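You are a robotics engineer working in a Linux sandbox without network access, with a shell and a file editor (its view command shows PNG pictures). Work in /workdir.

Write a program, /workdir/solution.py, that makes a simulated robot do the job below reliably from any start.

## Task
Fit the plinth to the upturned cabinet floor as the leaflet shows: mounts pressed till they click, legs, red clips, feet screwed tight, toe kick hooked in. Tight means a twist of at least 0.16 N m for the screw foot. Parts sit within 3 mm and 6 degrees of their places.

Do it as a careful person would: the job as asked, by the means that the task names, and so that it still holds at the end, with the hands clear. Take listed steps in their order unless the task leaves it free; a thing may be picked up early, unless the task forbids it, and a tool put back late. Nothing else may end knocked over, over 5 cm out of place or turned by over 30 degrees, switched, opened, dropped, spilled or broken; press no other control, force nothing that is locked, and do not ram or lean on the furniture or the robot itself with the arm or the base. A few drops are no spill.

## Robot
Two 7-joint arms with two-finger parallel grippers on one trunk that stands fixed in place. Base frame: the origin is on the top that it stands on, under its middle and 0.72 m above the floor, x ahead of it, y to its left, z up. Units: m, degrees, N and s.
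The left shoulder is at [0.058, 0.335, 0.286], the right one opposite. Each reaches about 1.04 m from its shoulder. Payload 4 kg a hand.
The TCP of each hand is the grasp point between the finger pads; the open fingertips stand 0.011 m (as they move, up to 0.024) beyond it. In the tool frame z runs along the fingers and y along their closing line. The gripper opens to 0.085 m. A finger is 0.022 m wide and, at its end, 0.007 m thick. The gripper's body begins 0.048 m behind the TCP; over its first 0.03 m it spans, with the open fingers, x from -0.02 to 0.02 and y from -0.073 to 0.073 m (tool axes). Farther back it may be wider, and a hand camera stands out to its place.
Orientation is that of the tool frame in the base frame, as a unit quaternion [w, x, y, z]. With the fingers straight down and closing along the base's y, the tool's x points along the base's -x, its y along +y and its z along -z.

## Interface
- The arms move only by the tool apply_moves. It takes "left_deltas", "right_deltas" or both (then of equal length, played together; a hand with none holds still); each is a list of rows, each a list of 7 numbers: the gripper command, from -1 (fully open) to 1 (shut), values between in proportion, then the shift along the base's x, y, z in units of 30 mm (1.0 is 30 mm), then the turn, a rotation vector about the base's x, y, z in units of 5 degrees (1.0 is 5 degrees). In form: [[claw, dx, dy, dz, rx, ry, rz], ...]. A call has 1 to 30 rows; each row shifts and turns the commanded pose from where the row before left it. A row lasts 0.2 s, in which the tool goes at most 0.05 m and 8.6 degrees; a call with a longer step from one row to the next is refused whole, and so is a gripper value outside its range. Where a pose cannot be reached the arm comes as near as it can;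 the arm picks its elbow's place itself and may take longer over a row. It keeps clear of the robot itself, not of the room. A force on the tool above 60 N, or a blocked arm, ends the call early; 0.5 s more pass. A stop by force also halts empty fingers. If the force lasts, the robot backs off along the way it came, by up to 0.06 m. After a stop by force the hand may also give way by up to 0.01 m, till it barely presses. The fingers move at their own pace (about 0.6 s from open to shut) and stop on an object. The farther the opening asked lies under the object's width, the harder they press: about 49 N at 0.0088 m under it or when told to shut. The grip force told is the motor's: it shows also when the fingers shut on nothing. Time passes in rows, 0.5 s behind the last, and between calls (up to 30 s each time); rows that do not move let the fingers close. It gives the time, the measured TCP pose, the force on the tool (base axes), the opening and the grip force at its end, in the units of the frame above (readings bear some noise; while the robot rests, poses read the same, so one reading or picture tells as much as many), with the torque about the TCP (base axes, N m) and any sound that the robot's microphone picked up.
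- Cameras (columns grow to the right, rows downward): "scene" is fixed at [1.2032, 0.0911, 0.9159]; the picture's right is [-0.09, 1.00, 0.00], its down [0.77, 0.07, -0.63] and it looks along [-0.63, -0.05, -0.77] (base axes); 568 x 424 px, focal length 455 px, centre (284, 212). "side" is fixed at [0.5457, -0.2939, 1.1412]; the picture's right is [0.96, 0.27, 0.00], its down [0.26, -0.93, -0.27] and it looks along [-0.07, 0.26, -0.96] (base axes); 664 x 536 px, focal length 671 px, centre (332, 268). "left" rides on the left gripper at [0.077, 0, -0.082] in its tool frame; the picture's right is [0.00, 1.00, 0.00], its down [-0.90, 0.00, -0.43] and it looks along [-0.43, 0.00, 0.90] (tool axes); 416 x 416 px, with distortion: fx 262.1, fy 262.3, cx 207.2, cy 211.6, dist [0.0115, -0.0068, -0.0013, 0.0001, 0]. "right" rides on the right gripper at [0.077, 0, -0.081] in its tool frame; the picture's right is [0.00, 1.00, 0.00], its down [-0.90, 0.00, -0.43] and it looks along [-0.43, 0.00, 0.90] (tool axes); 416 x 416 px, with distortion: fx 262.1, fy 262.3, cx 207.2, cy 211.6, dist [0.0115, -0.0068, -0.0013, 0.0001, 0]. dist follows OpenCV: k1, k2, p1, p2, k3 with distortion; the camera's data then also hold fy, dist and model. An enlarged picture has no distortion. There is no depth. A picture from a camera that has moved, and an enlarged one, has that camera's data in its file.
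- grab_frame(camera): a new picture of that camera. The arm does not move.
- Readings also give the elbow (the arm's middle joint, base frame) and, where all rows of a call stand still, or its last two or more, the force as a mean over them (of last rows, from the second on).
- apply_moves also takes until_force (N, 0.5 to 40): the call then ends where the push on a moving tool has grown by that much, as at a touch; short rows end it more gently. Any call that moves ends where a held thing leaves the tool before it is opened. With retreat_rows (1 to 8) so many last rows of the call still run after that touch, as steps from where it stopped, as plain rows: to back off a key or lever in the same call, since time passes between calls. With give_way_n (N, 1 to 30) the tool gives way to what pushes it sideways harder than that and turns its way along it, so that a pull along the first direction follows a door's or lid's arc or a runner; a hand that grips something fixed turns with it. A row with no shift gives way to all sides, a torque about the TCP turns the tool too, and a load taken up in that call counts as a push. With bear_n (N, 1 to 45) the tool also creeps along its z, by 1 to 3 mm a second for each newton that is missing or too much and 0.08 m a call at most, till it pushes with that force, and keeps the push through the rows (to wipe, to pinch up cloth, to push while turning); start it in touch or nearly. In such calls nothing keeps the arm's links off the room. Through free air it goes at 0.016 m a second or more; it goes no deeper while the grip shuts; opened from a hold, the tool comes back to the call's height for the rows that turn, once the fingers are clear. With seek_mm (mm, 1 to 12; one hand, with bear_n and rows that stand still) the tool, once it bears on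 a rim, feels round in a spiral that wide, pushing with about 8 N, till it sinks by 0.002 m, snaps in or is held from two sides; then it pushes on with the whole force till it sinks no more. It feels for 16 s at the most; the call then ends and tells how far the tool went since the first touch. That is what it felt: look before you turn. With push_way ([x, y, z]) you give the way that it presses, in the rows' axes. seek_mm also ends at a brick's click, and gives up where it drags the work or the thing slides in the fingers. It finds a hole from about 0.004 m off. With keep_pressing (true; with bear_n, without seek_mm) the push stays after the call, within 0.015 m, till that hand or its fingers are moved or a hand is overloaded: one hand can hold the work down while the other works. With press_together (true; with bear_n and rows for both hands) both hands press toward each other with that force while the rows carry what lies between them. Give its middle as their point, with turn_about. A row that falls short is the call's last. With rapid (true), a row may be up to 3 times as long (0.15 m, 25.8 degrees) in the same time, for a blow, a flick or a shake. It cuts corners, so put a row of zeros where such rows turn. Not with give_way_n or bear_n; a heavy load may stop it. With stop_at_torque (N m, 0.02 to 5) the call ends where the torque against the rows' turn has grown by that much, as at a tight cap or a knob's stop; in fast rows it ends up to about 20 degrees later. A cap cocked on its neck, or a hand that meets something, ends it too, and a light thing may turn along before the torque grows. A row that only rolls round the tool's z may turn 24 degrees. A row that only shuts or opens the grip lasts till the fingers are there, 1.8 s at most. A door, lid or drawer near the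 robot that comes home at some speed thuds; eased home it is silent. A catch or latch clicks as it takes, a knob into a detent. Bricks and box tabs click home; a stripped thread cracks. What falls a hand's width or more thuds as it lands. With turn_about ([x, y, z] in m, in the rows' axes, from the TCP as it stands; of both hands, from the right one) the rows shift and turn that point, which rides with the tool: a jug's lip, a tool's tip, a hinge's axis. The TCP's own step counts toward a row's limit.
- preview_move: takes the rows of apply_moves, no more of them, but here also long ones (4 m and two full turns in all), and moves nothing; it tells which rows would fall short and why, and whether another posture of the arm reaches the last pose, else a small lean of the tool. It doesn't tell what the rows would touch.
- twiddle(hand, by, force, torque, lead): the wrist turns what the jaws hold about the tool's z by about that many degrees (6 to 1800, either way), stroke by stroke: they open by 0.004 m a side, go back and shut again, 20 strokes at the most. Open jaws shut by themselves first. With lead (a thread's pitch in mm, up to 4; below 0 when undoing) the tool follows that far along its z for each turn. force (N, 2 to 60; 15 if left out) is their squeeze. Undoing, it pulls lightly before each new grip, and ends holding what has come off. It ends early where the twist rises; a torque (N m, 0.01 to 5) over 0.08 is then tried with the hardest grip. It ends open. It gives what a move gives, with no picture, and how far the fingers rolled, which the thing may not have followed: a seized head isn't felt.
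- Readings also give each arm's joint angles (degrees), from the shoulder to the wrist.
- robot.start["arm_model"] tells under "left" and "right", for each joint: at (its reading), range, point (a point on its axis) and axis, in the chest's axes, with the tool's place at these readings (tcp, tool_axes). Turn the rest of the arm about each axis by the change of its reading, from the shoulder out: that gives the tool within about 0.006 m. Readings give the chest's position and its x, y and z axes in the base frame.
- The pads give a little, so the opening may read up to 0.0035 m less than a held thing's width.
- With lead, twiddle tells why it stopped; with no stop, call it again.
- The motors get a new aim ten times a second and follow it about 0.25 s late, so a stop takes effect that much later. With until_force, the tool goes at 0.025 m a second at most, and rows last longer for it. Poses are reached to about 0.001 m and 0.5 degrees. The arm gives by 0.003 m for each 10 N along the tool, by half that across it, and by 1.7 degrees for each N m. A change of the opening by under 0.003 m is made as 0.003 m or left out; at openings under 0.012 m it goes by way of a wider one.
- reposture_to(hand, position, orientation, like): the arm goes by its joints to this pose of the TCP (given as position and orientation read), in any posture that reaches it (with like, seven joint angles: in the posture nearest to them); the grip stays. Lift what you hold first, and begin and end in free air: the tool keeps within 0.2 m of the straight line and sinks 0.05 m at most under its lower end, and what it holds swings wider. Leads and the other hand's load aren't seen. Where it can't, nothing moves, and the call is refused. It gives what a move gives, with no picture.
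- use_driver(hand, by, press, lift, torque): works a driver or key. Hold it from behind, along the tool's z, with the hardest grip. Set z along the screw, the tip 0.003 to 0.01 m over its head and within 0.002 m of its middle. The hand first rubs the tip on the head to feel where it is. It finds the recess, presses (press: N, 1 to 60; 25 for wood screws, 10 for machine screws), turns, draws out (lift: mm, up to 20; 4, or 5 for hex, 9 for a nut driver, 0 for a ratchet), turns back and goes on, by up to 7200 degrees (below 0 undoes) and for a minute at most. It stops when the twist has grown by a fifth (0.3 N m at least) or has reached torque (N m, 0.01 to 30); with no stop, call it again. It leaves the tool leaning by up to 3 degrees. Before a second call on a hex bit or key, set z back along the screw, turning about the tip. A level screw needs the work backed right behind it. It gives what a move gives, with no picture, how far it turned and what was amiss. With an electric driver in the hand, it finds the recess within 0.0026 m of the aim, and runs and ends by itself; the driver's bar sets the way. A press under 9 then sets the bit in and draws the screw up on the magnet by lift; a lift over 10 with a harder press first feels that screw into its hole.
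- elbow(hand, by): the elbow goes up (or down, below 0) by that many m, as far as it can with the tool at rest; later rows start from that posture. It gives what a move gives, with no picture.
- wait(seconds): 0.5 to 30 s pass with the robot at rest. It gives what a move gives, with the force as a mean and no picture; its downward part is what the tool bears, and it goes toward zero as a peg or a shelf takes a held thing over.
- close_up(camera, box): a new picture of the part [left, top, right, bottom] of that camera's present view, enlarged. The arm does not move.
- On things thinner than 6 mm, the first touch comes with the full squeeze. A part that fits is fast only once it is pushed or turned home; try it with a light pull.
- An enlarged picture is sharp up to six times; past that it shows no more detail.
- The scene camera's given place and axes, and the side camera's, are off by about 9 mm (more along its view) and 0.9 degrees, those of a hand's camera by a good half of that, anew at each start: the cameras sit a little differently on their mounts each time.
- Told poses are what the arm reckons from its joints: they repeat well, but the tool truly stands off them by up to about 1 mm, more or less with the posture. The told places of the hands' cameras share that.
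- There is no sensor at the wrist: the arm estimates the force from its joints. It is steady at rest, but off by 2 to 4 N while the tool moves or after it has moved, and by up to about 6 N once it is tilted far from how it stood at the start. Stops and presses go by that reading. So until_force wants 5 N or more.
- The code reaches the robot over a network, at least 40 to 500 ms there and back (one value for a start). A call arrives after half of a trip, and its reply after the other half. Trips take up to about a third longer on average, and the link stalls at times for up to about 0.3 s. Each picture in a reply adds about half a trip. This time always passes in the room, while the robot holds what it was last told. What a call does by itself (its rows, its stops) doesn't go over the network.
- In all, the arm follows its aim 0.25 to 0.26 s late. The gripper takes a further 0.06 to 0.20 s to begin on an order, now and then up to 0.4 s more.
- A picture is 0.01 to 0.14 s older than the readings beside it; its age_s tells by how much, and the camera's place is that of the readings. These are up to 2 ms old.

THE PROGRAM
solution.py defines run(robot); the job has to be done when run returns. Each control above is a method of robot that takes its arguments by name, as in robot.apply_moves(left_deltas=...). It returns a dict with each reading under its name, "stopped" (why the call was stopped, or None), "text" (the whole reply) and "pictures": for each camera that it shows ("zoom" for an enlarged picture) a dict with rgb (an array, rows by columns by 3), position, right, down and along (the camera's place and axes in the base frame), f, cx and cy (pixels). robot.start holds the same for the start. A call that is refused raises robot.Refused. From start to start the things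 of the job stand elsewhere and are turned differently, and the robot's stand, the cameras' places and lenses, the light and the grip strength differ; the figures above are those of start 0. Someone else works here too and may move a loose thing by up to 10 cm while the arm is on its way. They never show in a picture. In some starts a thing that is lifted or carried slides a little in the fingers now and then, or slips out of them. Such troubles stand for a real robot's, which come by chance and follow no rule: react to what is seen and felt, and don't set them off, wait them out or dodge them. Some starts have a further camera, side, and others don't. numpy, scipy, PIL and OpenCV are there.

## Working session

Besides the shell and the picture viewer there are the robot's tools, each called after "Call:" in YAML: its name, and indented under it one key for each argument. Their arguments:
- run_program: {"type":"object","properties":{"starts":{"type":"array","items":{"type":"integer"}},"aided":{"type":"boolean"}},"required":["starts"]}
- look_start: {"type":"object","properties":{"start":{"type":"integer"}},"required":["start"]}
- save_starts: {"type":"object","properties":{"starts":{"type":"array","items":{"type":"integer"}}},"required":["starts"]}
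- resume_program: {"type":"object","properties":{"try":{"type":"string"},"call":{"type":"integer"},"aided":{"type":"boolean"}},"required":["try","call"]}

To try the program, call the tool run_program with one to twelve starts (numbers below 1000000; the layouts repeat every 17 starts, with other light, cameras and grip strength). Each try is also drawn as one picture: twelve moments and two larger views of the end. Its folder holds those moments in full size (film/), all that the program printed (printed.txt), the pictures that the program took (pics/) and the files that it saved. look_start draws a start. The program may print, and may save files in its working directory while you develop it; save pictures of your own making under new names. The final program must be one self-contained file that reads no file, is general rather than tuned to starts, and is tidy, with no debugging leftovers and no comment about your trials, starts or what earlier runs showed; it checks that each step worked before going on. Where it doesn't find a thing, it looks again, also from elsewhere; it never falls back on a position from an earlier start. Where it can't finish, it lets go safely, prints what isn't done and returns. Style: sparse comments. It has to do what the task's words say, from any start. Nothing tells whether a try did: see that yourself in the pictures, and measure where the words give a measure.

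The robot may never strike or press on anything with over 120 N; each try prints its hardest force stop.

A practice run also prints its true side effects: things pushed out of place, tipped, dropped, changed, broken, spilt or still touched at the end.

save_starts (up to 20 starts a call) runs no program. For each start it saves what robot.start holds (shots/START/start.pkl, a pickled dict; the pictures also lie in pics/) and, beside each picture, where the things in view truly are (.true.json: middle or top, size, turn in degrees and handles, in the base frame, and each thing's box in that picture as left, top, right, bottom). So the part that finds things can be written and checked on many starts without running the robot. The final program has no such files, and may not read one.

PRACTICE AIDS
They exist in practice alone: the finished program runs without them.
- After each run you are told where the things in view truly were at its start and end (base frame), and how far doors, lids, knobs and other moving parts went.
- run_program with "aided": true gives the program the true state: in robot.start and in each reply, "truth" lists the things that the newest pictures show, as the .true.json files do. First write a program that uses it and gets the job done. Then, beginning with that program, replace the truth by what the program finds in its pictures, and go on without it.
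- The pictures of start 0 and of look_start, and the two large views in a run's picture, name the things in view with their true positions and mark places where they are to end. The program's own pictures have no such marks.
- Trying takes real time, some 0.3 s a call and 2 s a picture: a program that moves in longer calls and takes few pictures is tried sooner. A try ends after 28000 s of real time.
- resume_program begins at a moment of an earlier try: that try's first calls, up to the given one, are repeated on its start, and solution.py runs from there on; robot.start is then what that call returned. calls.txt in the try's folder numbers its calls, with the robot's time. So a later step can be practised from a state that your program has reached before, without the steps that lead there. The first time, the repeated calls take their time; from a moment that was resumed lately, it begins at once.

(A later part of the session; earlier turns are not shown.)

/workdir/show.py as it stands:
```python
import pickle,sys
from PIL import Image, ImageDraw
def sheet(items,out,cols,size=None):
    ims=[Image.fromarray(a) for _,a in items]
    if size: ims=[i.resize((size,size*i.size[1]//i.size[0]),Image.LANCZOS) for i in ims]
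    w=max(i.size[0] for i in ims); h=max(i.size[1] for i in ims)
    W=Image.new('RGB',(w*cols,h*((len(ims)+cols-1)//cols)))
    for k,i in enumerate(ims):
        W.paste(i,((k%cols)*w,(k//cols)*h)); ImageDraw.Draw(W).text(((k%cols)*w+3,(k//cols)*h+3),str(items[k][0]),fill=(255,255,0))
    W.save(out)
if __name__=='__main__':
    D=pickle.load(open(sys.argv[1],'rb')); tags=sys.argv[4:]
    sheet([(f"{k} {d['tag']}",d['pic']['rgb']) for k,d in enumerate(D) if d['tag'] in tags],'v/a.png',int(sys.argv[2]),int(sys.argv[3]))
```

```bash
cd /workdir; cat tail.py; cat dev.py; cat sub.py; cat sh.py; ls runs; df -h . | tail -1; free -m
```

```text
import resource,pickle,time,os,traceback,builtins
LOGF=open('log.txt','w'); CALLF=open('mycalls.txt','w')
np.set_printoptions(precision=1,suppress=True,linewidth=200)
T0=time.time(); STATE={'t':0,'truth':{},'n':0,'off':0}
def log(*a):
    for f in (LOGF,CALLF): builtins.print(f"[{STATE['t']:.0f}s #{STATE['rig'].calls if 'rig' in STATE else 0}]",*a,file=f,flush=True)
def print(*a): log('PRINT',*a); builtins.print(f"{STATE['t']:.0f}",*a)
KINDS={k.name:k for k in (MOUNT,LEG,CLIP,FOOT,KICK,LEAFLET)}
KN={'leg mount':MOUNT,'square plinth leg':LEG,'toe kick clip':CLIP,'screw foot':FOOT,'toe kick':KICK,'plinth leaflet':LEAFLET}
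CEN={CLIP:(0,-.0105,0),KICK:(0,.0087,0),LEAFLET:turn(X,30)@(0,.022,0)}
def versus(kind,T):
    c=place(T,CEN.get(kind,(0,0,0))); ts=[t for t in STATE['truth'].values() if KN.get(t['name']) is kind]
    if not ts: return ''
    t=min(ts,key=lambda t:np.linalg.norm(c-t['centre'])); n=360/len(kind.turns)
    return f"err {(c-t['centre'])*1e3} tilt {angle(T[:3,2],Z):.1f}/{t['tilt']} yaw {0 if kind.round else (heading(T[:3,0])-t['yaw']+n/2)%n-n/2:.1f}"
def injig(T): return (place(inv(STATE['rig'].jig),T[:3,3])*1e3).round(1) if STATE['rig'].jig is not None else T[:3,3]*1e3
_call=Rig.call
def call(self,name,**k):
    STATE['rig']=self
    try: r=_call(self,name,**k)
    except Trouble as e: log('REFUSED',name,e); raise
    STATE['t']=r.get('time_s',STATE['t'])
    if r.get('truth'): STATE['truth']=dict(enumerate(r['truth']))
    extra={a:v for a,v in r.items() if a.startswith('the ') or a=='heard'}
    side=k.get('hand') or ('left' if 'left_deltas' in k else 'right' if 'right_deltas' in k else None)
    txt=f"{name} {side or ''} "+str({a:v for a,v in k.items() if a in ('until_force','seek_mm','by','camera')})
    if side:
        arm=self.arms[side=='right']; txt+=f" p {injig(arm.T)} F {arm.force} w {arm.width*1e3:.1f} q {arm.q.round()}"
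    builtins.print(f"[{STATE['t']:.0f}s #{self.calls}]   ",txt,r.get('stopped') or '',extra or '',file=CALLF,flush=True)
    if name=='twiddle': log('twiddle',r['text'][-420:].replace('\n',' | ')) if OPT.get('tw') else 0
    if any('leant' in a or 'heard' in a and v!='snap' for a,v in extra.items()) or r.get('stopped') and not any(w in r['stopped'] for w in ('as much as was asked','torque asked')): log('NOTE',name,side,r.get('stopped'),extra)
    return r
Rig.call=call
def snap(view,items,tag,crop=None):
    im=np.ascontiguousarray(np.clip(255*(view.rgb/255)**0.6,0,255).astype(np.uint8))
    for (shape,T),col in zip(items,[(0,255,0),(255,0,255)]+[(255,255,0)]*30):
        for p in view.project(in_sight(shape,T,view)[0]): cv2.circle(im,(int(p[0]*16),int(p[1]*16)),12,col,-1,cv2.LINE_AA,4)
    cv2.imwrite(f"f{STATE['rig'].calls:04d}_{tag}.jpg",im[...,::-1],[cv2.IMWRITE_JPEG_QUALITY,88])
def keep(views,tag,**more):
    pickle.dump(dict(views=[dict(pic={**v.pic,'rgb':cv2.imencode('.png',v.pic['rgb'])[1]},cam=v.camera.name,told=v.camera.told,mount=v.camera.mount,board=getattr(v.camera,'board',None),tool=v.tool,hands=v.state[0],q=v.state[1]) for v in views],truth=list(STATE['truth'].values()),jig=STATE['rig'].jig,**more),open(f"p{STATE['rig'].calls:04d}_{tag}.pkl",'wb'))
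_view=Camera.view
def view(self,picture):
    v=_view(self,picture); v.pic={a:picture[a] for a in ('rgb','f','cx','cy')}; v.state=[(a.width,a.T) for a in self.rig.arms],[a.q for a in self.rig.arms]; return v
Camera.view=view
_follow=Search.follow
def follow(self,kind,T,stiffness):
    got=[]; judge=self.judge; self.judge=lambda k,P,v:(got.append((judge(k,P,v),P)),got[-1][0])[1]
    r=_follow(self,kind,T,stiffness); del self.judge; j,P=max(got,key=lambda g:g[0][0]); P=kind.nearest(P,T)
    who=traceback.extract_stack(limit=3)[1].name
    if who!='update' or r[0] is None:
        log(f"  {who} {kind.name} {'ok' if r[0] is not None else 'NONE'} col {j[1]:.2f} out {j[2]:.2f} w {j[3]:.1f} moved {(P[:3,3]-T[:3,3])*1e3} {rotvec(P[:3,:3]@T[:3,:3].T)}",versus(kind,P))
    if who!='update' and (who!='inspect' or r[0] is not None or STATE.get('lastbad')!=STATE['rig'].calls):
        if r[0] is None: STATE['lastbad']=STATE['rig'].calls
        STATE['n']+=1
        for i,v in enumerate(self.views): snap(v,[(kind.shape,P)],f"{STATE['n']}{who}{i}")
        keep(self.views,f"{STATE['n']}{who}",kind=kind.name,T=T,stiffness=stiffness,found=P,known=[(b.kind.name,b.T) for b in self.known if isinstance(b,Part)])
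    return r
Search.follow=follow
_update=Scout.update
def update(self,views,doubts=()):
    before=list(self.rig.parts); t=time.process_time(); keep(views,'update',known=[(b.kind.name,b.T,b.seated) for b in before]); _update(self,views,doubts)
    log(f"update cpu {time.process_time()-t:.0f} missing {self.missing()} gone",[p.kind.name for p in before if p not in self.rig.parts],'new',[(p.kind.name,injig(p.T).round().astype(int).tolist(),round(angle(p.T[:3,2],Z))) for p in self.rig.parts if p not in before])
Scout.update=update
def traced(cls,name,tell):
    f=getattr(cls,name)
    def g(self,*a,**k):
        log(name,tell(self,*a)); return f(self,*a,**k)
    setattr(cls,name,g)
traced(Job,'seize',lambda s,arm,part,tool,grasp,width:f"{arm.side} {part.kind.name} at {injig(part.T)} tilt {tilt(tool):.0f} grasp tilt {tilt(grasp):.0f} width {width*1e3:.0f}")
traced(Job,'insert',lambda s,arm,seat,goal:f"{arm.side} {seat.kind.name} at {injig(seat.T)} tilt {tilt(arm.T):.0f}")
for n in ('hand_over','set_down','lose','let_go'): traced(Job,n,lambda s,arm,*a:arm.side)
traced(Job,'tighten',lambda s,seat:injig(seat.T)); traced(Job,'audit',lambda s:''); traced(Job,'clearing',lambda s,t:''); traced(Scout,'rescan',lambda s,m,*a:injig(pose(m)))
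_slide=Arm.slide
def slide(self,T,pace=0.04,**o):
    r=_slide(self,T,pace,**o)
    if o.get('until_force') in (8,9) and self.load: log('  contact',f"{(self.T[2,3]-T[2,3])*1e3-8:.1f}",'' if r else 'NO STOP',(self.T[:2,3]-T[:2,3])*1e3)
    return r
Arm.slide=slide
_press=Job.press
def press(self,arm,free):
    top=[0]; _r=arm.read
    def read(reply): _r(reply); top[0]=max(top[0],arm.force[2]-free[2])
    arm.read=read
    try: r=_press(self,arm,free)
    finally: del arm.read
    log('  press',r,f"{top[0]:.0f} N"); return r
Job.press=press
_aim=Job.aim
def aim(self,arm,seat,goal,helped):
    r=_aim(self,arm,seat,goal,helped); log('  aim',(r[:3,3]-goal[:3,3])*1e3,rotvec(r[:3,:3]@goal[:3,:3].T)); return r
Job.aim=aim
def save(job):
    rig=job.rig; idx=lambda p:None if p is None else rig.parts.index(p)
    cams=rig.fixed+[a.camera for a in rig.arms]
    pickle.dump(dict(start=STATE['start'],calls=rig.calls,jig=rig.jig,cams={c.name:(c.mount,c.board) for c in cams},
        fixtures=[(b.solids,b.T,b.shape is not None) for b in rig.fixtures],parts=[(p.kind.name,p.T,p.seated) for p in rig.parts],
        seats=[(idx(s.part),s.done) for s in job.seats],arms=[(a.claw,idx(a.load),a.grip,a.held) for a in rig.arms]),open(f'c{rig.calls:04d}.pkl','wb'))
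_step=Job.step
def step(self):
    if all(x.load is None or x.load in self.rig.parts for x in self.rig.arms) and not self.doubts:
        STATE['rig'].call('wait',seconds=.5); save(self); log('==',f"real {time.time()-T0:.0f} cpu {time.process_time():.0f} rss {resource.getrusage(0).ru_maxrss//1024}")
        w=[s for s in self.seats if not s.done]
        if OPT.get('until') and w and w[0].kind.name==OPT['until']: raise Stuck('dev stop')
    return _step(self)
Job.step=step
OPT=eval(open('/workdir/opt.txt').read()) if os.path.exists('/workdir/opt.txt') else {}
if os.path.exists('/workdir/data/grasps.pkl'):
    for n,g in pickle.load(open('/workdir/data/grasps.pkl','rb')).items(): KINDS[n].__dict__['grasps']=g
_init=Job.__init__; _work=Job.work
def init(self,robot):
    self.resumed=None
    if robot.start.get('time_s',0)>0:
        t=robot.start['time_s']; C=self.resumed=pickle.load(open(OPT['resume'],'rb'))
        class Proxy:
            start=C['start']
            def __getattr__(s,n): return getattr(robot,n)
        _init(self,Proxy()); rig=self.rig; STATE['start']=C['start']; rig.jig=C['jig']; rig.calls=C['calls']
        rig.fixed=[c for c in rig.fixed if c.name in C['cams']]
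        for c in rig.fixed+[a.camera for a in rig.arms]: c.mount,c.board=C['cams'][c.name]
        rig.fixtures=[Body(s,T,(LEAFLET.shape if len(s)==1 else outline(s)) if sh else None) for s,T,sh in C['fixtures']]
        for n,T,seated in C['parts']: rig.parts.append(Part(KINDS[n],T)); rig.parts[-1].seated=seated
        self.seats=layout(rig.jig)
        for s,(i,done) in zip(self.seats,C['seats']): s.part,s.done=None if i is None else rig.parts[i],done
        for a,(claw,i,grip,held) in zip(rig.arms,C['arms']): a.claw,a.load,a.grip,a.held=claw,None if i is None else rig.parts[i],grip,held; a.read(robot.start); a.aim=a.T
    else:
        STATE['start']={k:v for k,v in robot.start.items() if k!='truth'}; STATE['start']['pictures']={n:{**p,'rgb':np.broadcast_to(np.uint8(0),p['rgb'].shape[:2]+(0,))} for n,p in robot.start['pictures'].items()}
        _init(self,robot)
    STATE['rig']=self.rig
def work(self):
    try:
        if OPT.get('exp'): exec(open(OPT['exp']).read(),{**globals(),'job':self})
        else: self.assemble() if self.resumed else _work(self)
    except (Trouble,Stuck): raise
    except Exception: log(traceback.format_exc()); raise
    finally: log('END',f"real {time.time()-T0:.0f} cpu {time.process_time():.0f} done",sum(s.done for s in self.seats))
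Job.__init__,Job.work=init,work
import glob,pickle,sys,time
import numpy as np
np.set_printoptions(precision=4,suppress=True,linewidth=170)
for _f in sorted(glob.glob('/workdir/src/*.py')): exec(compile(open(_f).read(),_f,'exec'),globals())
from show import sheet
def overlay(view,items,scale=1):
    im=np.clip(255*(view.rgb/255)**0.6,0,255).astype(np.uint8)
    if scale!=1: im=cv2.resize(im,None,fx=scale,fy=scale,interpolation=cv2.INTER_CUBIC)
    for shape,T in items:
        P,_,ol=in_sight(shape,T,view); ol=ol.any(1)
        for p,o in zip((view.project(P)+.5)*scale-.5,ol):
            cv2.circle(im,(int(p[0]*16),int(p[1]*16)),12,(0,255,0) if o else (0,200,255),-1,cv2.LINE_AA,4)
    return im
class FakeCam:
    def __init__(s,name,told): s.name=name; s.told=s.mount=told; s.arm=name in('left','right')
CH=[Chain([.06,.33,.2858]),Chain([.06,-.33,.2858])]
def load(path):
    D=pickle.load(open(path,'rb')); cams={}; views=[]
    for d in D['views']:
        c=cams.setdefault(d['cam'],FakeCam(d['cam'],d['told'])); v=View(d['pic'],c,d['tool'])
        v.hands=[(hand(w).shape,T) for w,T in d['hands']]; v.links=np.vstack([x for c,q in zip(CH,d['q']) for x in Arm.links(c,q)[:2]]); v.q=d['q']; views.append(v)
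    return views,D['truth']
def u8(v): return np.clip(v.rgb,0,255).astype(np.uint8)
ALL=list(range(16))+[50]
def survey(s):
    d,J,m=pickle.load(open(f'/workdir/data/{s}.pkl','rb')); vs,tr=load(d+'/survey.pkl')
    for v in vs: v.camera.mount=m[v.camera.name]; v.T=v.tool@v.camera.mount
    return vs,tr,J
def crops(views,items,centre,r=.06,size=230,mask=None):
    out=[]
    for k,v in enumerate(views):
        if not v.shows(np.array([centre]))[0]: continue
        c=v.project(np.array(centre)); h=r*v.f/v.depth(np.array(centre)); s=size/2/h
        A=np.array([[s,0,size/2-s*c[0]],[0,s,size/2-s*c[1]]])
        rgb=255*(v.rgb/255)**.7
        if mask is not None: rgb=rgb*(.5+.5*mask[v][...,None]/255)
        im=np.ascontiguousarray(np.clip(cv2.warpAffine(rgb,A,(size,size)),0,255).astype(np.uint8))
        for (shape,T),col in zip(items,[(0,255,0),(255,0,255),(255,255,0)]*9):
            for p in v.project(in_sight(shape,T,v)[0])*s+A[:,2]: cv2.circle(im,(int(p[0]*16),int(p[1]*16)),10,col,-1,cv2.LINE_AA,4)
        out.append((k,im))
    return out

KINDS={k.name:k for k in (MOUNT,LEG,CLIP,FOOT,KICK,LEAFLET)}
def loadp(path):
    D=pickle.load(open(path,'rb')); cams={}; views=[]
    for d in D['views']:
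        c=cams.setdefault(d['cam'],FakeCam(d['cam'],d['told'])); c.mount=d['mount']; c.board=d['board']
        v=View({**d['pic'],'rgb':cv2.imdecode(d['pic']['rgb'],1)},c,d['tool'])
        v.hands=[(hand(w).shape,T) for w,T in d['hands']]; v.links=np.vstack([x for c,q in zip(CH,d['q']) for x in Arm.links(c,q)[:2]]); v.q=d['q']; views.append(v)
    D['views']=views
    return D
import os
if os.path.exists('/workdir/data/grasps.pkl'):
    for _n,_g in pickle.load(open('/workdir/data/grasps.pkl','rb')).items(): KINDS[_n].__dict__['grasps']=_g
def restore(path,qs,widths=None):
    C=pickle.load(open(path,'rb'))
    class Fake:
        start=C['start']
        class Refused(Exception): pass
    job=Job(Fake()); rig=job.rig; rig.jig=C['jig']; rig.calls=C['calls']
    for c in rig.fixed+[a.camera for a in rig.arms]:
        if c.name in C['cams']: c.mount,c.board=C['cams'][c.name]
    rig.fixtures=[Body(s,T,(LEAFLET.shape if len(s)==1 else outline(s)) if sh else None) for s,T,sh in C['fixtures']]
    for n,T,seated in C['parts']: rig.parts.append(Part(KINDS[n],T)); rig.parts[-1].seated=seated
    job.seats=layout(rig.jig)
    for s,(i,done) in zip(job.seats,C['seats']): s.part,s.done=None if i is None else rig.parts[i],done
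    for k,(a,(claw,i,grip,held)) in enumerate(zip(rig.arms,C['arms'])):
        a.claw,a.load,a.grip,a.held=claw,None if i is None else rig.parts[i],grip,held
        a.q=np.array(qs[k] if qs else C['q'][k],float); a.T=a.aim=a.forward(a.q)[2]; a.width=held if a.load else .06
    return job
def sub(f,a,b,n=1):
    s=open(f).read(); assert s.count(a)>=1,(f,a); open(f,'w').write(s.replace(a,b) if n==0 else s.replace(a,b,n))
def between(f,a,b,new):
    s=open(f).read(); i=s.index(a); j=s.index(b,i) if b else len(s); open(f,'w').write(s[:i]+new+s[j:])
import sys,glob,os,numpy as np
from PIL import Image
from show import sheet
d=sys.argv[1]; fs=[f for p in sys.argv[4:] for f in sorted(glob.glob(f'runs/{d}/f*{p}*.jpg'))]
sheet([(os.path.basename(f)[1:-4],np.array(Image.open(f))) for f in fs[:24]],'v/a.png',int(sys.argv[2]),int(sys.argv[3]))
002_start0
003_start0
004_start0
005_start0
007_start1
007_start15
007_start50
007_start9
008_start1
009_start1
010_start6
011_start12
011_start9
012_start0
012_start1
012_start10
012_start11
012_start2
012_start3
012_start4
012_start5
012_start6
012_start7
012_start8
012_start9
013_start13
013_start14
013_start15
013_start50
014_start8
015_start8
016_start8
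017_start34
017_start35
017_start37
017_start40
017_start43
017_start46
017_start49
017_start67
018_start40
/dev/vda        252G  4.8G   77G   6% /
               total        used        free      shared  buff/cache   available
Mem:            3984         316        3715          13         152        3667
Swap:              0           0           0
```

```bash
cd /workdir; ls runs/017_start43 | head -50; grep -v "^ *contact\|^ *press" runs/017_start43/log.txt | cut -c1-220 | head -150
```

```text
c0117.pkl
c0127.pkl
c0146.pkl
c0156.pkl
c0174.pkl
c0184.pkl
c0202.pkl
c0214.pkl
c0231.pkl
c0243.pkl
c0297.pkl
c0307.pkl
c0351.pkl
c0362.pkl
c0397.pkl
c0407.pkl
c0421.pkl
c0431.pkl
c0465.pkl
c0475.pkl
c0489.pkl
c0499.pkl
c0523.pkl
c0533.pkl
c0551.pkl
c0563.pkl
c0575.pkl
c0593.pkl
c0605.pkl
c0617.pkl
c0629.pkl
c0639.pkl
c0650.pkl
c0662.pkl
c0674.pkl
c0686.pkl
c0739.pkl
c0749.pkl
c0777.pkl
c0793.pkl
c0806.pkl
c0859.pkl
c0869.pkl
c0873.pkl
c0924.pkl
c0936.pkl
c0949.pkl
c0966.pkl
c0977.pkl
c0995.pkl
[102s #116] update cpu 54 missing 0 gone [] new [('toe kick', [0, 155, 63], 0), ('mount', [-309, 157, 32], 0), ('mount', [-411, 110, 32], 0), ('mount', [-245, 63, 30], 31), ('mount', [-447, -100, 23], 31), ('foot', [315,
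[134s #117] == real 357 cpu 66 rss 823
[140s #121]   confirm mount ok col 0.99 out 0.96 w 1.0 moved [-2.4  0.9 -1.6] [ 0.4 -0.3 -0.2] err [-2.7  0.6 -1.1] tilt 0.7/0 yaw -0.3
[140s #121] seize left mount at [-309.8  159.3   30.9] tilt 1 grasp tilt 0 width 36
[150s #126]   inspect mount ok col 0.94 out 0.54 w 0.8 moved [-0.2  0.3 -0.4] [-0.  -0.1  0.1] err [-0.8  2.1 -1.8] tilt 0.6/0 yaw -0.3
[152s #127] == real 376 cpu 67 rss 823
[158s #130] insert left mount at [115.  65.  38.] tilt 0
[158s #131]   inspect mount ok col 0.94 out 0.55 w 0.8 moved [ 0.  0. -0.] [ 0.2 -0.2  0.1] err [-1.9  0.1 -2.4] tilt 0.3/1 yaw 0.4
[158s #131]   aim [ 1.4 -1.9 -0. ] [0. 0. 0.]
[166s #135]   contact -0.4  [-1.2  0.4]
[174s #141]   press True 34 N
[178s #145]   confirm mount ok col 1.00 out 0.96 w 1.0 moved [ 2.  -2.4 -0.5] [ 0.6  0.1 -0.2] err [ 0.7 -0.9 -0.5] tilt 0.6/0 yaw 0.0
[180s #146] == real 420 cpu 67 rss 823
[186s #150]   confirm mount ok col 0.99 out 0.97 w 1.0 moved [-1.4 -0.3 -1.1] [ 0.7  0.1 -0.2] err [-1.3 -1.  -1.4] tilt 0.6/0 yaw 0.2
[186s #150] seize left mount at [-412.   110.8   30.6] tilt 1 grasp tilt 0 width 36
[197s #155]   inspect mount ok col 0.94 out 0.54 w 0.8 moved [ 0.  -0.  -0.2] [ 0.1 -0.1  0.1] err [-1.4  1.3 -1.5] tilt 0.6/0 yaw 0.2
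[199s #156] == real 441 cpu 68 rss 823
[203s #159] insert left mount at [-115.   65.   38.] tilt 0
[203s #160]   inspect mount ok col 0.92 out 0.51 w 0.6 moved [0.  0.  0.1] [-0.   0.1  0.1] err [-2.  -0.5 -1.9] tilt 0.2/0 yaw 0.1
[203s #160]   aim [ 1.6 -1.   0. ] [0. 0. 0.]
[212s #164]   contact -0.6  [-1.7  0.1]
[218s #169]   press True 30 N
[222s #173]   confirm mount ok col 1.00 out 0.95 w 1.0 moved [ 1.8 -1.3 -0.6] [ 0.6  0.1 -0.1] err [ 0.3 -1.  -0.6] tilt 0.6/0 yaw 0.1
[224s #174] == real 485 cpu 68 rss 823
[230s #178]   confirm mount ok col 1.00 out 0.91 w 1.0 moved [-1.3 -1.  -1.3] [ 0.1 -0.  -0.3] err [-1.7 -0.4 -0.7] tilt 31.2/30 yaw -0.2
[230s #178] seize left mount at [-246.5   62.9   29.3] tilt 16 grasp tilt 15 width 36
[241s #183]   inspect mount ok col 0.95 out 0.56 w 0.7 moved [-0.5  0.5 -0.1] [0.5 0.4 0.1] err [-0.1  0.5 -1.8] tilt 30.8/31 yaw -0.2
[242s #184] == real 504 cpu 69 rss 823
[250s #187] insert left mount at [115. -45.  38.] tilt 14
[250s #188]   inspect mount ok col 0.59 out 0.47 w 0.7 moved [-0.3  0.9  0.6] [ 1.4  1.5 -0.6] err [-0.8  0.3 -1.6] tilt 2.0/1 yaw -0.6
[250s #188]   aim [ 1.5  0.2 -0. ] [0. 0. 0.]
[258s #192]   contact 1.0  [-0.9 -0.9]
[265s #197]   press True 24 N
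[269s #201]   confirm mount ok col 0.99 out 0.90 w 1.0 moved [ 1.3  0.3 -1. ] [0.  1.  0.2] err [-0.   1.2 -1. ] tilt 1.0/0 yaw -0.7
[270s #202] == real 549 cpu 69 rss 823
[283s #208]   confirm mount ok col 1.00 out 0.96 w 1.0 moved [-1.2  0.9  0.3] [-0.1 -0.2 -0. ] err [-0.3  1.   0.1] tilt 30.8/31 yaw -0.2
[283s #208] seize right mount at [-447.3  -99.    23.1] tilt 29 grasp tilt 30 width 36
[294s #213]   inspect mount ok col 0.99 out 0.69 w 0.7 moved [-1.2  1.5 -1.1] [-0.1 -0.1  0.5] err [-2.1  1.8  0. ] tilt 31.0/30 yaw 0.6
[296s #214] == real 574 cpu 71 rss 823
[303s #217] insert right mount at [-115.  -45.   38.] tilt 30
[303s #218]   inspect mount ok col 1.00 out 0.76 w 0.2 moved [ 0.4  0.  -0. ] [-0.2  0.3  0.1] err [-0.3  1.4 -0.5] tilt 0.2/1 yaw 0.1
[303s #218]   aim [ 1.9  0.4 -0. ] [0. 0. 0.]
[312s #222]   contact 1.4  [-1.1  0.6]
[317s #226]   press True 23 N
[321s #230]   confirm mount ok col 0.98 out 0.99 w 1.0 moved [ 1.   0.8 -0.3] [-0.1 -0.1  0.1] err [-0.4  1.6 -0.3] tilt 0.2/0 yaw 0.3
[322s #231] == real 617 cpu 71 rss 823
[341s #237]   confirm leg ok col 0.98 out 0.86 w 0.9 moved [ 1.8 -2.2 -0.7] [ 0.5  1.3 -0.8] err [ 0.7 -1.9 -0.9] tilt 0.8/0 yaw 0.1
[341s #237] seize left leg at [209.6 106.8  55.1] tilt 1 grasp tilt 0 width 26
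[352s #242]   inspect leg NONE col 0.58 out 0.30 w 0.7 moved [1.5 0.1 0.2] [-0.7 -0.7 -1.3] err [-0.5 -0.2 -0.1] tilt 0.8/1 yaw -1.2
[352s #242]   inspect leg NONE col 0.61 out 0.28 w 0.7 moved [ 0.3 -0.7  2.5] [-2.8 -0.3 -1.2] err [-1.8 -1.1 -5.8] tilt 2.9/1 yaw -1.1
[352s #242]   inspect leg NONE col 0.60 out 0.27 w 0.7 moved [-2.6 -3.7  0.7] [-4.   1.5 -1.1] err [1.1 1.7 0.3] tilt 4.7/1 yaw -1.0
[352s #242]   inspect leg NONE col 0.60 out 0.33 w 0.7 moved [ 6.1  4.8 -1.9] [-0.3 -1.5 -1.3] err [-1.6 -1.2 -2.1] tilt 0.9/1 yaw -1.2
[352s #242]   inspect leg NONE col 0.59 out 0.29 w 0.7 moved [ 0.2 -1.1 -0.6] [-14.7  13.2  -1.3] err [-0.8 -0.5 -0.6] tilt 0.7/1 yaw -1.1
[352s #242]   inspect leg NONE col 0.62 out 0.38 w 0.7 moved [ 4.6  3.4 -1.9] [  8.2 -10.9  -1.5] err [ 1.6  2.1 -1.9] tilt 7.2/1 yaw -1.6
[352s #242]   inspect leg NONE col 0.72 out 0.36 w 0.7 moved [-2.2 -3.6 -2.9] [-9.7  7.3 -1.3] err [  1.3   1.7 -11.2] tilt 12.6/1 yaw -1.3
[352s #242]   inspect leg NONE col 0.60 out 0.34 w 0.7 moved [3.8 2.5 1.8] [ 1.4 -3.  -1.3] err [-4.  -3.5 -6.4] tilt 2.7/1 yaw -1.1
[352s #242]   inspect leg NONE col 0.61 out 0.32 w 0.7 moved [-1.8 -3.2  3.1] [-13.5  12.1  -1.5] err [-2.9 -2.5 -4.9] tilt 1.6/1 yaw -1.3
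[352s #242]   inspect leg NONE col 0.57 out 0.30 w 0.7 moved [-4.  -5.4  1.6] [-15.4  14.8  -1.5] err [0.6 0.9 1.4] tilt 1.9/1 yaw -1.4
[352s #242]   inspect leg NONE col 0.58 out 0.33 w 0.7 moved [ 4.6  3.3 -3.2] [-14.2  12.2  -1.1] err [-2.2 -1.7 -3.2] tilt 1.3/1 yaw -0.8
[352s #242]   inspect leg NONE col 0.76 out 0.32 w 0.7 moved [ 4.1  2.7 -4.8] [ 4.1 -6.4 -1.4] err [  1.    1.4 -12.8] tilt 13.1/1 yaw -1.5
[352s #242]   inspect leg ok col 0.70 out 0.41 w 0.7 moved [-0.1 -1.3 -7.3] [ 4.  -6.7 -1. ] err [ 2.6  3.1 -7.4] tilt 13.0/1 yaw -1.2
[354s #243] == real 655 cpu 80 rss 823
[358s #245] insert left leg at [115.  -45.   78.5] tilt 12
[358s #246]   inspect leg ok col 0.95 out 0.40 w 0.7 moved [ 0.4  0.  -7.6] [-2.1  2.  -0.6] err [  4.7   4.7 -14. ] tilt 3.0/13 yaw -1.5
[358s #246]   confirm mount ok col 0.95 out 0.97 w 0.9 moved [ 0.8 -1.8 -0.4] [ 0.5 -0.4  0.4] err [-0.3 -0.6 -1.4] tilt 0.8/0 yaw -0.2
[358s #246]   aim [ 2.2 -1.7  0. ] [0.  0.  0.6]
[367s #250]   contact 1.6  [-0.2 -0.6]
[370s #254]   confirm leg NONE col 0.00 out 0.36 w 0.0 moved [ 0.8 -0.5 -0. ] [ 0.  -0.5  0.1] err [41.5 41.5 24.5] tilt 0.5/112 yaw 0.3
[370s #254] PRINT Trying again: the leg is not seen in its place.
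[370s #254] rescan [115.  -45.   78.5]
[401s #296]   update leg NONE col 0.07 out 0.14 w 1.0 moved [ -3.   -9.1 -15.3] [-3.6 -1.  -6.8] err [37.7 32.8  9.2] tilt 3.7/112 yaw -6.7
[401s #296] update cpu 6 missing 0 gone ['leg'] new [('leg', [58, -44, 54], 112)]
[416s #297] == real 732 cpu 89 rss 823
[445s #301]   confirm leg ok col 0.97 out 0.75 w 0.6 moved [ 1.4 -1.8 -0.2] [-0.   0.1  0.3] err [ 1.2 -0.3 -0.2] tilt 112.3/112 yaw 1.4
[445s #301] seize left leg at [ 57.2 -46.8  53.8] tilt 52 grasp tilt 60 width 26
[456s #306]   inspect leg NONE col 0.75 out 0.37 w 0.5 moved [ 0.9 -0.2  0.3] [ 7.3 -4.6 -0.6] err [ 0.5 -0.1 -0.6] tilt 120.7/112 yaw 1.1
[456s #306]   inspect leg NONE col 0.90 out 0.30 w 0.5 moved [ 0.1 -0.8  0.6] [ 13.8 -10.4  -1.2] err [ 4.1  3.8 -5.2] tilt 129.4/112 yaw 0.2
[456s #306]   inspect leg NONE col 0.86 out 0.25 w 0.5 moved [ 0.  -0.7 -8.7] [ 14.1 -10.8  -1.3] err [ 3.1  2.9 -3.3] tilt 129.9/112 yaw -0.0
[456s #306]   inspect leg NONE col 0.76 out 0.37 w 0.5 moved [4.4 3.4 6.4] [ 7.  -4.3 -0.8] err [ 0.6 -0.  -0.9] tilt 120.4/112 yaw 1.0
[456s #306]   inspect leg NONE col 0.82 out 0.26 w 0.5 moved [ 2.   1.5 -5.1] [ 5.8 -2.3 -1.2] err [ 1.1  0.9 -2.5] tilt 138.0/112 yaw -0.9
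[456s #306]   inspect leg NONE col 0.76 out 0.26 w 0.5 moved [2.1 1.  3.1] [ 8.3 -5.7 -1.2] err [ 1.5  0.7 -1.5] tilt 102.2/112 yaw 7.1
[456s #306]   inspect leg NONE col 0.91 out 0.35 w 0.5 moved [-2.5 -3.6 -7.1] [ 13.6 -10.1  -1. ] err [ 5.   4.5 -6.5] tilt 129.0/112 yaw 0.6
[456s #306]   inspect leg NONE col 0.83 out 0.29 w 0.5 moved [1.8 0.9 8.3] [ 9.9 -6.6 -1.3] err [ 2.4  2.1 -3.8] tilt 124.0/112 yaw 0.7
[456s #306]   inspect leg NONE col 0.87 out 0.26 w 0.5 moved [-0.4 -1.3 -1.7] [ 2.1  1.1 -0.9] err [ 3.1  2.7 -3.9] tilt 133.0/112 yaw -0.4
[456s #306]   inspect leg NONE col 0.82 out 0.25 w 0.5 moved [ -0.8  -1.5 -11.3] [ 3.6 -0.4 -1.2] err [ 1.7  1.4 -2.3] tilt 135.0/112 yaw -0.8
[456s #306]   inspect leg NONE col 0.72 out 0.27 w 0.5 moved [4.7 4.1 3.9] [ 1.5  1.4 -0.9] err [0.3 0.  0.2] tilt 132.3/112 yaw -0.6
[456s #306]   inspect leg NONE col 0.84 out 0.28 w 0.5 moved [ 0.2 -0.9  3.3] [ 8.2 -5.7 -1.1] err [ 4.   3.4 -6.2] tilt 102.2/112 yaw 6.6
[456s #306]   inspect leg NONE col 0.83 out 0.24 w 0.5 moved [ 0.9 -0.6  5.3] [-10.   11.8  -1.1] err [3.7 2.6 7.1] tilt 76.9/112 yaw -10.9
[456s #306]   inspect leg NONE col 0.75 out 0.35 w 0.5 moved [4.8 3.7 9.2] [ 16.2 -12.7  -1.4] err [ 0.7 -0.  -1.7] tilt 112.7/112 yaw 3.6
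[456s #306]   inspect leg NONE col 0.89 out 0.28 w 0.5 moved [-2.8 -3.7 -9. ] [ 0.6  2.5 -1.2] err [ 4.2  3.7 -4.9] tilt 131.0/112 yaw -0.6
[456s #306]   inspect leg NONE col 0.87 out 0.26 w 0.5 moved [2.2 1.5 4.7] [ 5.4 -2.  -1.2] err [ 2.2  2.  -3.9] tilt 137.5/112 yaw -0.9
[456s #306]   inspect leg NONE col 0.94 out 0.26 w 0.5 moved [-0.5 -2.1  8.7] [-13.7  15.5  -0.8] err [6.7 5.7 5.6] tilt 71.7/112 yaw -8.8
[456s #306]   inspect leg NONE col 0.79 out 0.34 w 0.5 moved [ 2.4  1.1 10.8] [ 18.3 -14.8  -1.3] err [ 2.7  2.  -5. ] tilt 115.7/112 yaw 2.9
[456s #306]   inspect leg NONE col 0.77 out 0.27 w 0.5 moved [ 2.3  1.8 -6.8] [-4.6  7.2 -1.2] err [ 0.  -0.2 -1.1] tilt 143.9/112 yaw -2.2
[456s #306]   inspect leg NONE col 0.78 out 0.27 w 0.5 moved [ 3.4  2.1 10.3] [ 14.  -11.5  -1.5] err [1.5 0.7 2.4] tilt 90.3/112 yaw -11.2
[456s #306]   inspect leg NONE col 0.81 out 0.28 w 0.5 moved [-1.3 -2.  -3. ] [-5.8  8.8 -1.2] err [ 0.8  0.5 -2.2] tilt 141.9/112 yaw -1.8
[456s #306]   inspect leg NONE col 0.78 out 0.29 w 0.5 moved [ -0.9  -1.5 -13.1] [-5.3  8.3 -1.1] err [ 0.3 -0.  -1. ] tilt 142.6/112 yaw -1.8
[456s #306]   inspect leg NONE col 0.78 out 0.27 w 0.5 moved [ 5.8  5.4 -0.7] [-4.8  7.7 -1.3] err [ 0.1 -0.1 -1.3] tilt 143.4/112 yaw -2.1
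[456s #306]   inspect leg NONE col 0.90 out 0.24 w 0.5 moved [ 3.6  2.3 13.7] [ 5.7 -3.7 -1.2] err [6.2 5.5 1. ] tilt 78.9/112 yaw -13.0
[456s #306]   inspect leg NONE col 0.86 out 0.24 w 0.5 moved [2.9 1.5 9.8] [ 1.5  0.4 -1.5] err [4.6 3.5 8.3] tilt 73.1/112 yaw -9.8
[456s #306]   inspect leg NONE col 0.73 out 0.15 w 0.5 moved [6.7 5.9 8.7] [ 5.8 -4.3 -0.8] err [ 1.4  1.  -5.5] tilt 79.4/112 yaw -11.2
[456s #306]   inspect leg NONE col 0.85 out 0.26 w 0.5 moved [ -3.5  -4.3 -10.9] [-7.9 10.7 -0.8] err [ 2.   1.7 -3.7] tilt 139.1/112 yaw -1.4
[456s #306]   inspect leg NONE col 0.83 out 0.27 w 0.5 moved [2.3 1.6 2.9] [-6.   9.  -1.2] err [ 0.9  0.7 -2.6] tilt 141.6/112 yaw -1.9
[456s #306]   inspect leg NONE col 0.95 out 0.25 w 0.5 moved [ 0.6 -1.  12.4] [ 0.2  1.8 -1.1] err [6.6 5.7 6. ] tilt 71.2/112 yaw -8.9
[456s #306]   inspect leg NONE col 0.74 out 0.26 w 0.5 moved [ 2.2  1.3 11.8] [ 17.3 -15.3  -1.5] err [ 1.3  1.  -7.2] tilt 95.4/112 yaw 15.4
[458s #307] == real 795 cpu 108 rss 823
[468s #312] insert left leg at [-115.    65.    78.5] tilt 60
[468s #313]   inspect leg NONE col 0.20 out 0.22 w 0.2 moved [-0.2 -0.2 -0.1] [ 0.1 -0.1  0. ] err [-1.8 -0.5 -0.3] tilt 0.3/1 yaw 0.1
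[468s #313]   inspect leg NONE col 0.23 out 0.27 w 0.2 moved [2.4 2.  2. ] [ 8.5 -9.9 -0.9] err [-4.1 -3.2 -2.2] tilt 13.2/1 yaw -0.7
[468s #313]   inspect leg NONE col 0.26 out 0.29 w 0.2 moved [0.4 0.1 7.5] [ 6.9 -7.8 -0.7] err [1.6 2.6 0.4] tilt 10.5/1 yaw -0.6
[468s #313]   inspect leg NONE col 0.27 out 0.30 w 0.2 moved [ 5.   4.7 -6.5] [ 5.  -6.4 -0.7] err [0.5 1.5 0.3] tilt 8.3/1 yaw -0.5
[468s #313]   inspect leg NONE col 0.25 out 0.36 w 0.2 moved [1.5 1.3 0.5] [-2.8  2.4 -0.3] err [ 2.5  3.6 -0.2] tilt 16.5/1 yaw -0.2
[468s #313]   inspect leg NONE col 0.26 out 0.21 w 0.2 moved [ 3.6  3.2 -1.7] [  8.6 -10.9  -0.5] err [-0.3  0.6 -0.1] tilt 6.2/1 yaw -0.7
[468s #313]   inspect leg NONE col 0.21 out 0.28 w 0.2 moved [-1.  -1.3  9.3] [ 4.5 -5.8 -0.8] err [-4.7 -3.7 -1.8] tilt 7.5/1 yaw -0.6
[468s #313]   inspect leg NONE col 0.23 out 0.26 w 0.2 moved [ 4.5  4.2 -4.5] [ 4.5 -6.1 -0.8] err [-4.8 -3.9 -1.8] tilt 7.8/1 yaw -0.6
[468s #313]   inspect leg NONE col 0.22 out 0.35 w 0.2 moved [1.6 1.2 2.6] [-2.7  1.4 -0.8] err [-2.3 -1.4 -2.2] tilt 17.3/1 yaw -0.4
[468s #313]   inspect leg NONE col 0.25 out 0.36 w 0.2 moved [-1.5 -1.7  7.4] [-2.6  1.9 -0.4] err [ 2.3  3.3 -0.3] tilt 17.0/1 yaw -0.1
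[468s #313]   inspect leg NONE col 0.17 out 0.30 w 0.2 moved [ 3.9  3.6 -5.7] [ 0.7 -1.9 -0.3] err [2.  3.  0.5] tilt 22.0/1 yaw 0.1
[468s #313]   inspect leg NONE col 0.27 out 0.29 w 0.2 moved [ 2.1  1.8 -0.7] [ 5.  -7.1 -0.4] err [-6.7 -5.8 -3.1] tilt 11.4/1 yaw -0.6
[468s #313]   inspect leg NONE col 0.28 out 0.19 w 0.1 moved [2.1 1.6 5.2] [ 5.4 -8.1 -0.6] err [ 1.1  1.8 -0.1] tilt 10.4/1 yaw -0.9
[468s #313]   inspect leg NONE col 0.26 out 0.20 w 0.2 moved [ 5.1  4.9 -8.7] [ 10.7 -12.3  -0.3] err [-1.6 -0.6 -0.2] tilt 3.7/1 yaw -0.4
[468s #313]   inspect leg NONE col 0.23 out 0.30 w 0.2 moved [-2.  -2.4 10.8] [ 2.9 -4.6 -1.1] err [-3.1 -2.3 -0.9] tilt 25.5/1 yaw -0.5
[468s #313]   inspect leg NONE col 0.22 out 0.32 w 0.2 moved [ 4.1  3.6 -3.9] [-1.  -0.8 -0.9] err [-2.7 -1.9 -1.7] tilt 20.1/1 yaw -0.4
[468s #313]   inspect leg NONE col 0.28 out 0.29 w 0.2 moved [ 0.2 -0.2  4.1] [-2.1 -0.4 -0.1] err [-5.7 -4.9 -5.2] tilt 21.1/1 yaw -0.6
[468s #313]   inspect leg NONE col 0.28 out 0.26 w 0.2 moved [ 3.5  3.2 -8. ] [ 5.9 -7.6 -0.3] err [-8.1 -7.1 -3.5] tilt 10.3/1 yaw -0.4
[468s #313]   inspect leg NONE col 0.15 out 0.56 w 0.2 moved [-0.6 -0.6  1.1] [ 1.4 -1.4  0.5] err [2.9 4.2 1. ] tilt 42.1/1 yaw 0.6
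[468s #313]   inspect leg NONE col 0.30 out 0.24 w 0.2 moved [ 3.5  3.2 -8.2] [ 11.9 -13.3   0.1] err [-2.1 -1.1 -3.8] tilt 22.1/1 yaw -0.3
[468s #313]   inspect leg NONE col 0.29 out 0.36 w 0.2 moved [-0.9 -1.   0.7] [ 8.6 -8.9 -0.2] err [-2.3 -1.1 -3.4] tilt 52.6/1 yaw 0.2
[468s #313]   inspect leg NONE col 0.22 out 0.50 w 0.2 moved [-5.1 -5.   5.7] [ 7.2 -7.1  0.5] err [ 1.2  2.6 -1.3] tilt 50.3/1 yaw 0.5
[468s #313]   inspect leg NONE col 0.15 out 0.54 w 0.2 moved [ 2.   2.1 -5.9] [ 0.9 -1.1  0.5] err [2.7 4.  1. ] tilt 41.6/1 yaw 0.7
[468s #313]   inspect leg NONE col 0.29 out 0.27 w 0.2 moved [ 3.1  2.8 -7.4] [  9.7 -11.5   0.2] err [-7.4 -6.4 -7.1] tilt 24.9/1 yaw -0.4
[468s #313]   inspect leg NONE col 0.31 out 0.26 w 0.2 moved [ 6.4  5.6 -5.7] [-0.2 -2.7  0.3] err [ 3.6  4.1 -8.3] tilt 38.1/1 yaw -1.1
[468s #313]   inspect leg NONE col -0.05 out 0.18 w 0.1 moved [-0.1 -0.1  0.5] [ 1.  -1.2  0. ] err [-8.5 -7.3 11.7] tilt 38.3/1 yaw 0.1
[468s #313]   inspect leg NONE col 0.26 out 0.35 w 0.2 moved [-3.  -3.1  8.8] [ 6.  -6.5 -0.1] err [-1.5 -0.3 -2.2] tilt 49.1/1 yaw 0.3
[468s #313]   inspect leg NONE col 0.29 out 0.34 w 0.2 moved [ 1.6  1.4 -6.1] [ 7.7 -8.1 -0.3] err [-2.7 -1.5 -3.2] tilt 51.4/1 yaw 0.1
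[468s #313]   inspect leg NONE col 0.37 out 0.22 w 0.2 moved [ 6.1  5.4 -6.4] [-3.5  1.1  0.4] err [ -1.5  -1.  -12.9] tilt 43.1/1 yaw -0.9
[468s #313]   inspect leg NONE col -0.04 out 0.21 w 0.1 moved [ 0.1  0.  -1.7] [ 2.  -1.9 -0.1] err [-13.2 -12.1   5.5] tilt 37.1/1 yaw 0.1
[479s #318]   inspect leg ok col 0.57 out 0.53 w 0.4 moved [ 1.4  1.5 -0.2] [ 0.4 -0.3 -0. ] err [-0.2  1.1 -0.4] tilt 0.7/1 yaw 0.1
[479s #318]   confirm mount ok col 0.95 out 0.66 w 1.5 moved [0.8 0.5 0.1] [ 0.2  0.3 -0.1] err [ 1.1 -0.5 -0.5] tilt 0.9/0 yaw -0.0
[479s #318]   aim [ 2.7 -1.1  0. ] [ 0.   0.  -0.2]
[486s #322]   contact 15.2  [-1.2  1.1]
[499s #330]   inspect leg ok col 0.56 out 0.54 w 0.3 moved [ 0.2  0.2 -0. ] [-0.1  0.   0.2] err [-0.7  1.   0.1] tilt 0.6/1 yaw 0.1
[499s #330]   confirm mount ok col 0.95 out 0.60 w 1.4 moved [-0.2  0.   0.1] [ 0.1  0.1 -0. ] err [ 1.  -0.5 -0.4] tilt 1.0/0 yaw -0.0
[499s #330]   aim [ 2.6 -1.1  0. ] [ 0.   0.  -0.2]
[506s #334]   contact 19.5  [ 0.9 -1. ]
[520s #342]   inspect leg ok col 0.53 out 0.55 w 0.3 moved [-0.1 -0.1 -0.1] [-0.1 -0.   0.2] err [-0.9  1.   0.1] tilt 0.2/0 yaw 0.8
[520s #342]   confirm mount ok col 0.96 out 0.63 w 1.4 moved [0.2 0.1 0. ] [ 0.1  0.2 -0. ] err [ 1.1 -0.4 -0.3] tilt 1.3/0 yaw -0.1
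[520s #342]   aim [ 2.8 -1.1  0. ] [ 0.   0.  -0.2]
[528s #346]   contact 0.4  [-1.3  1.3]
[532s #350]   confirm leg ok col 0.99 out 0.80 w 0.1 moved [ 1.3 -2.7  0.2] [ 0.2  0.  -0.3] err [-0.1 -2.3 -0.3] tilt 0.2/0 yaw 0.9
```

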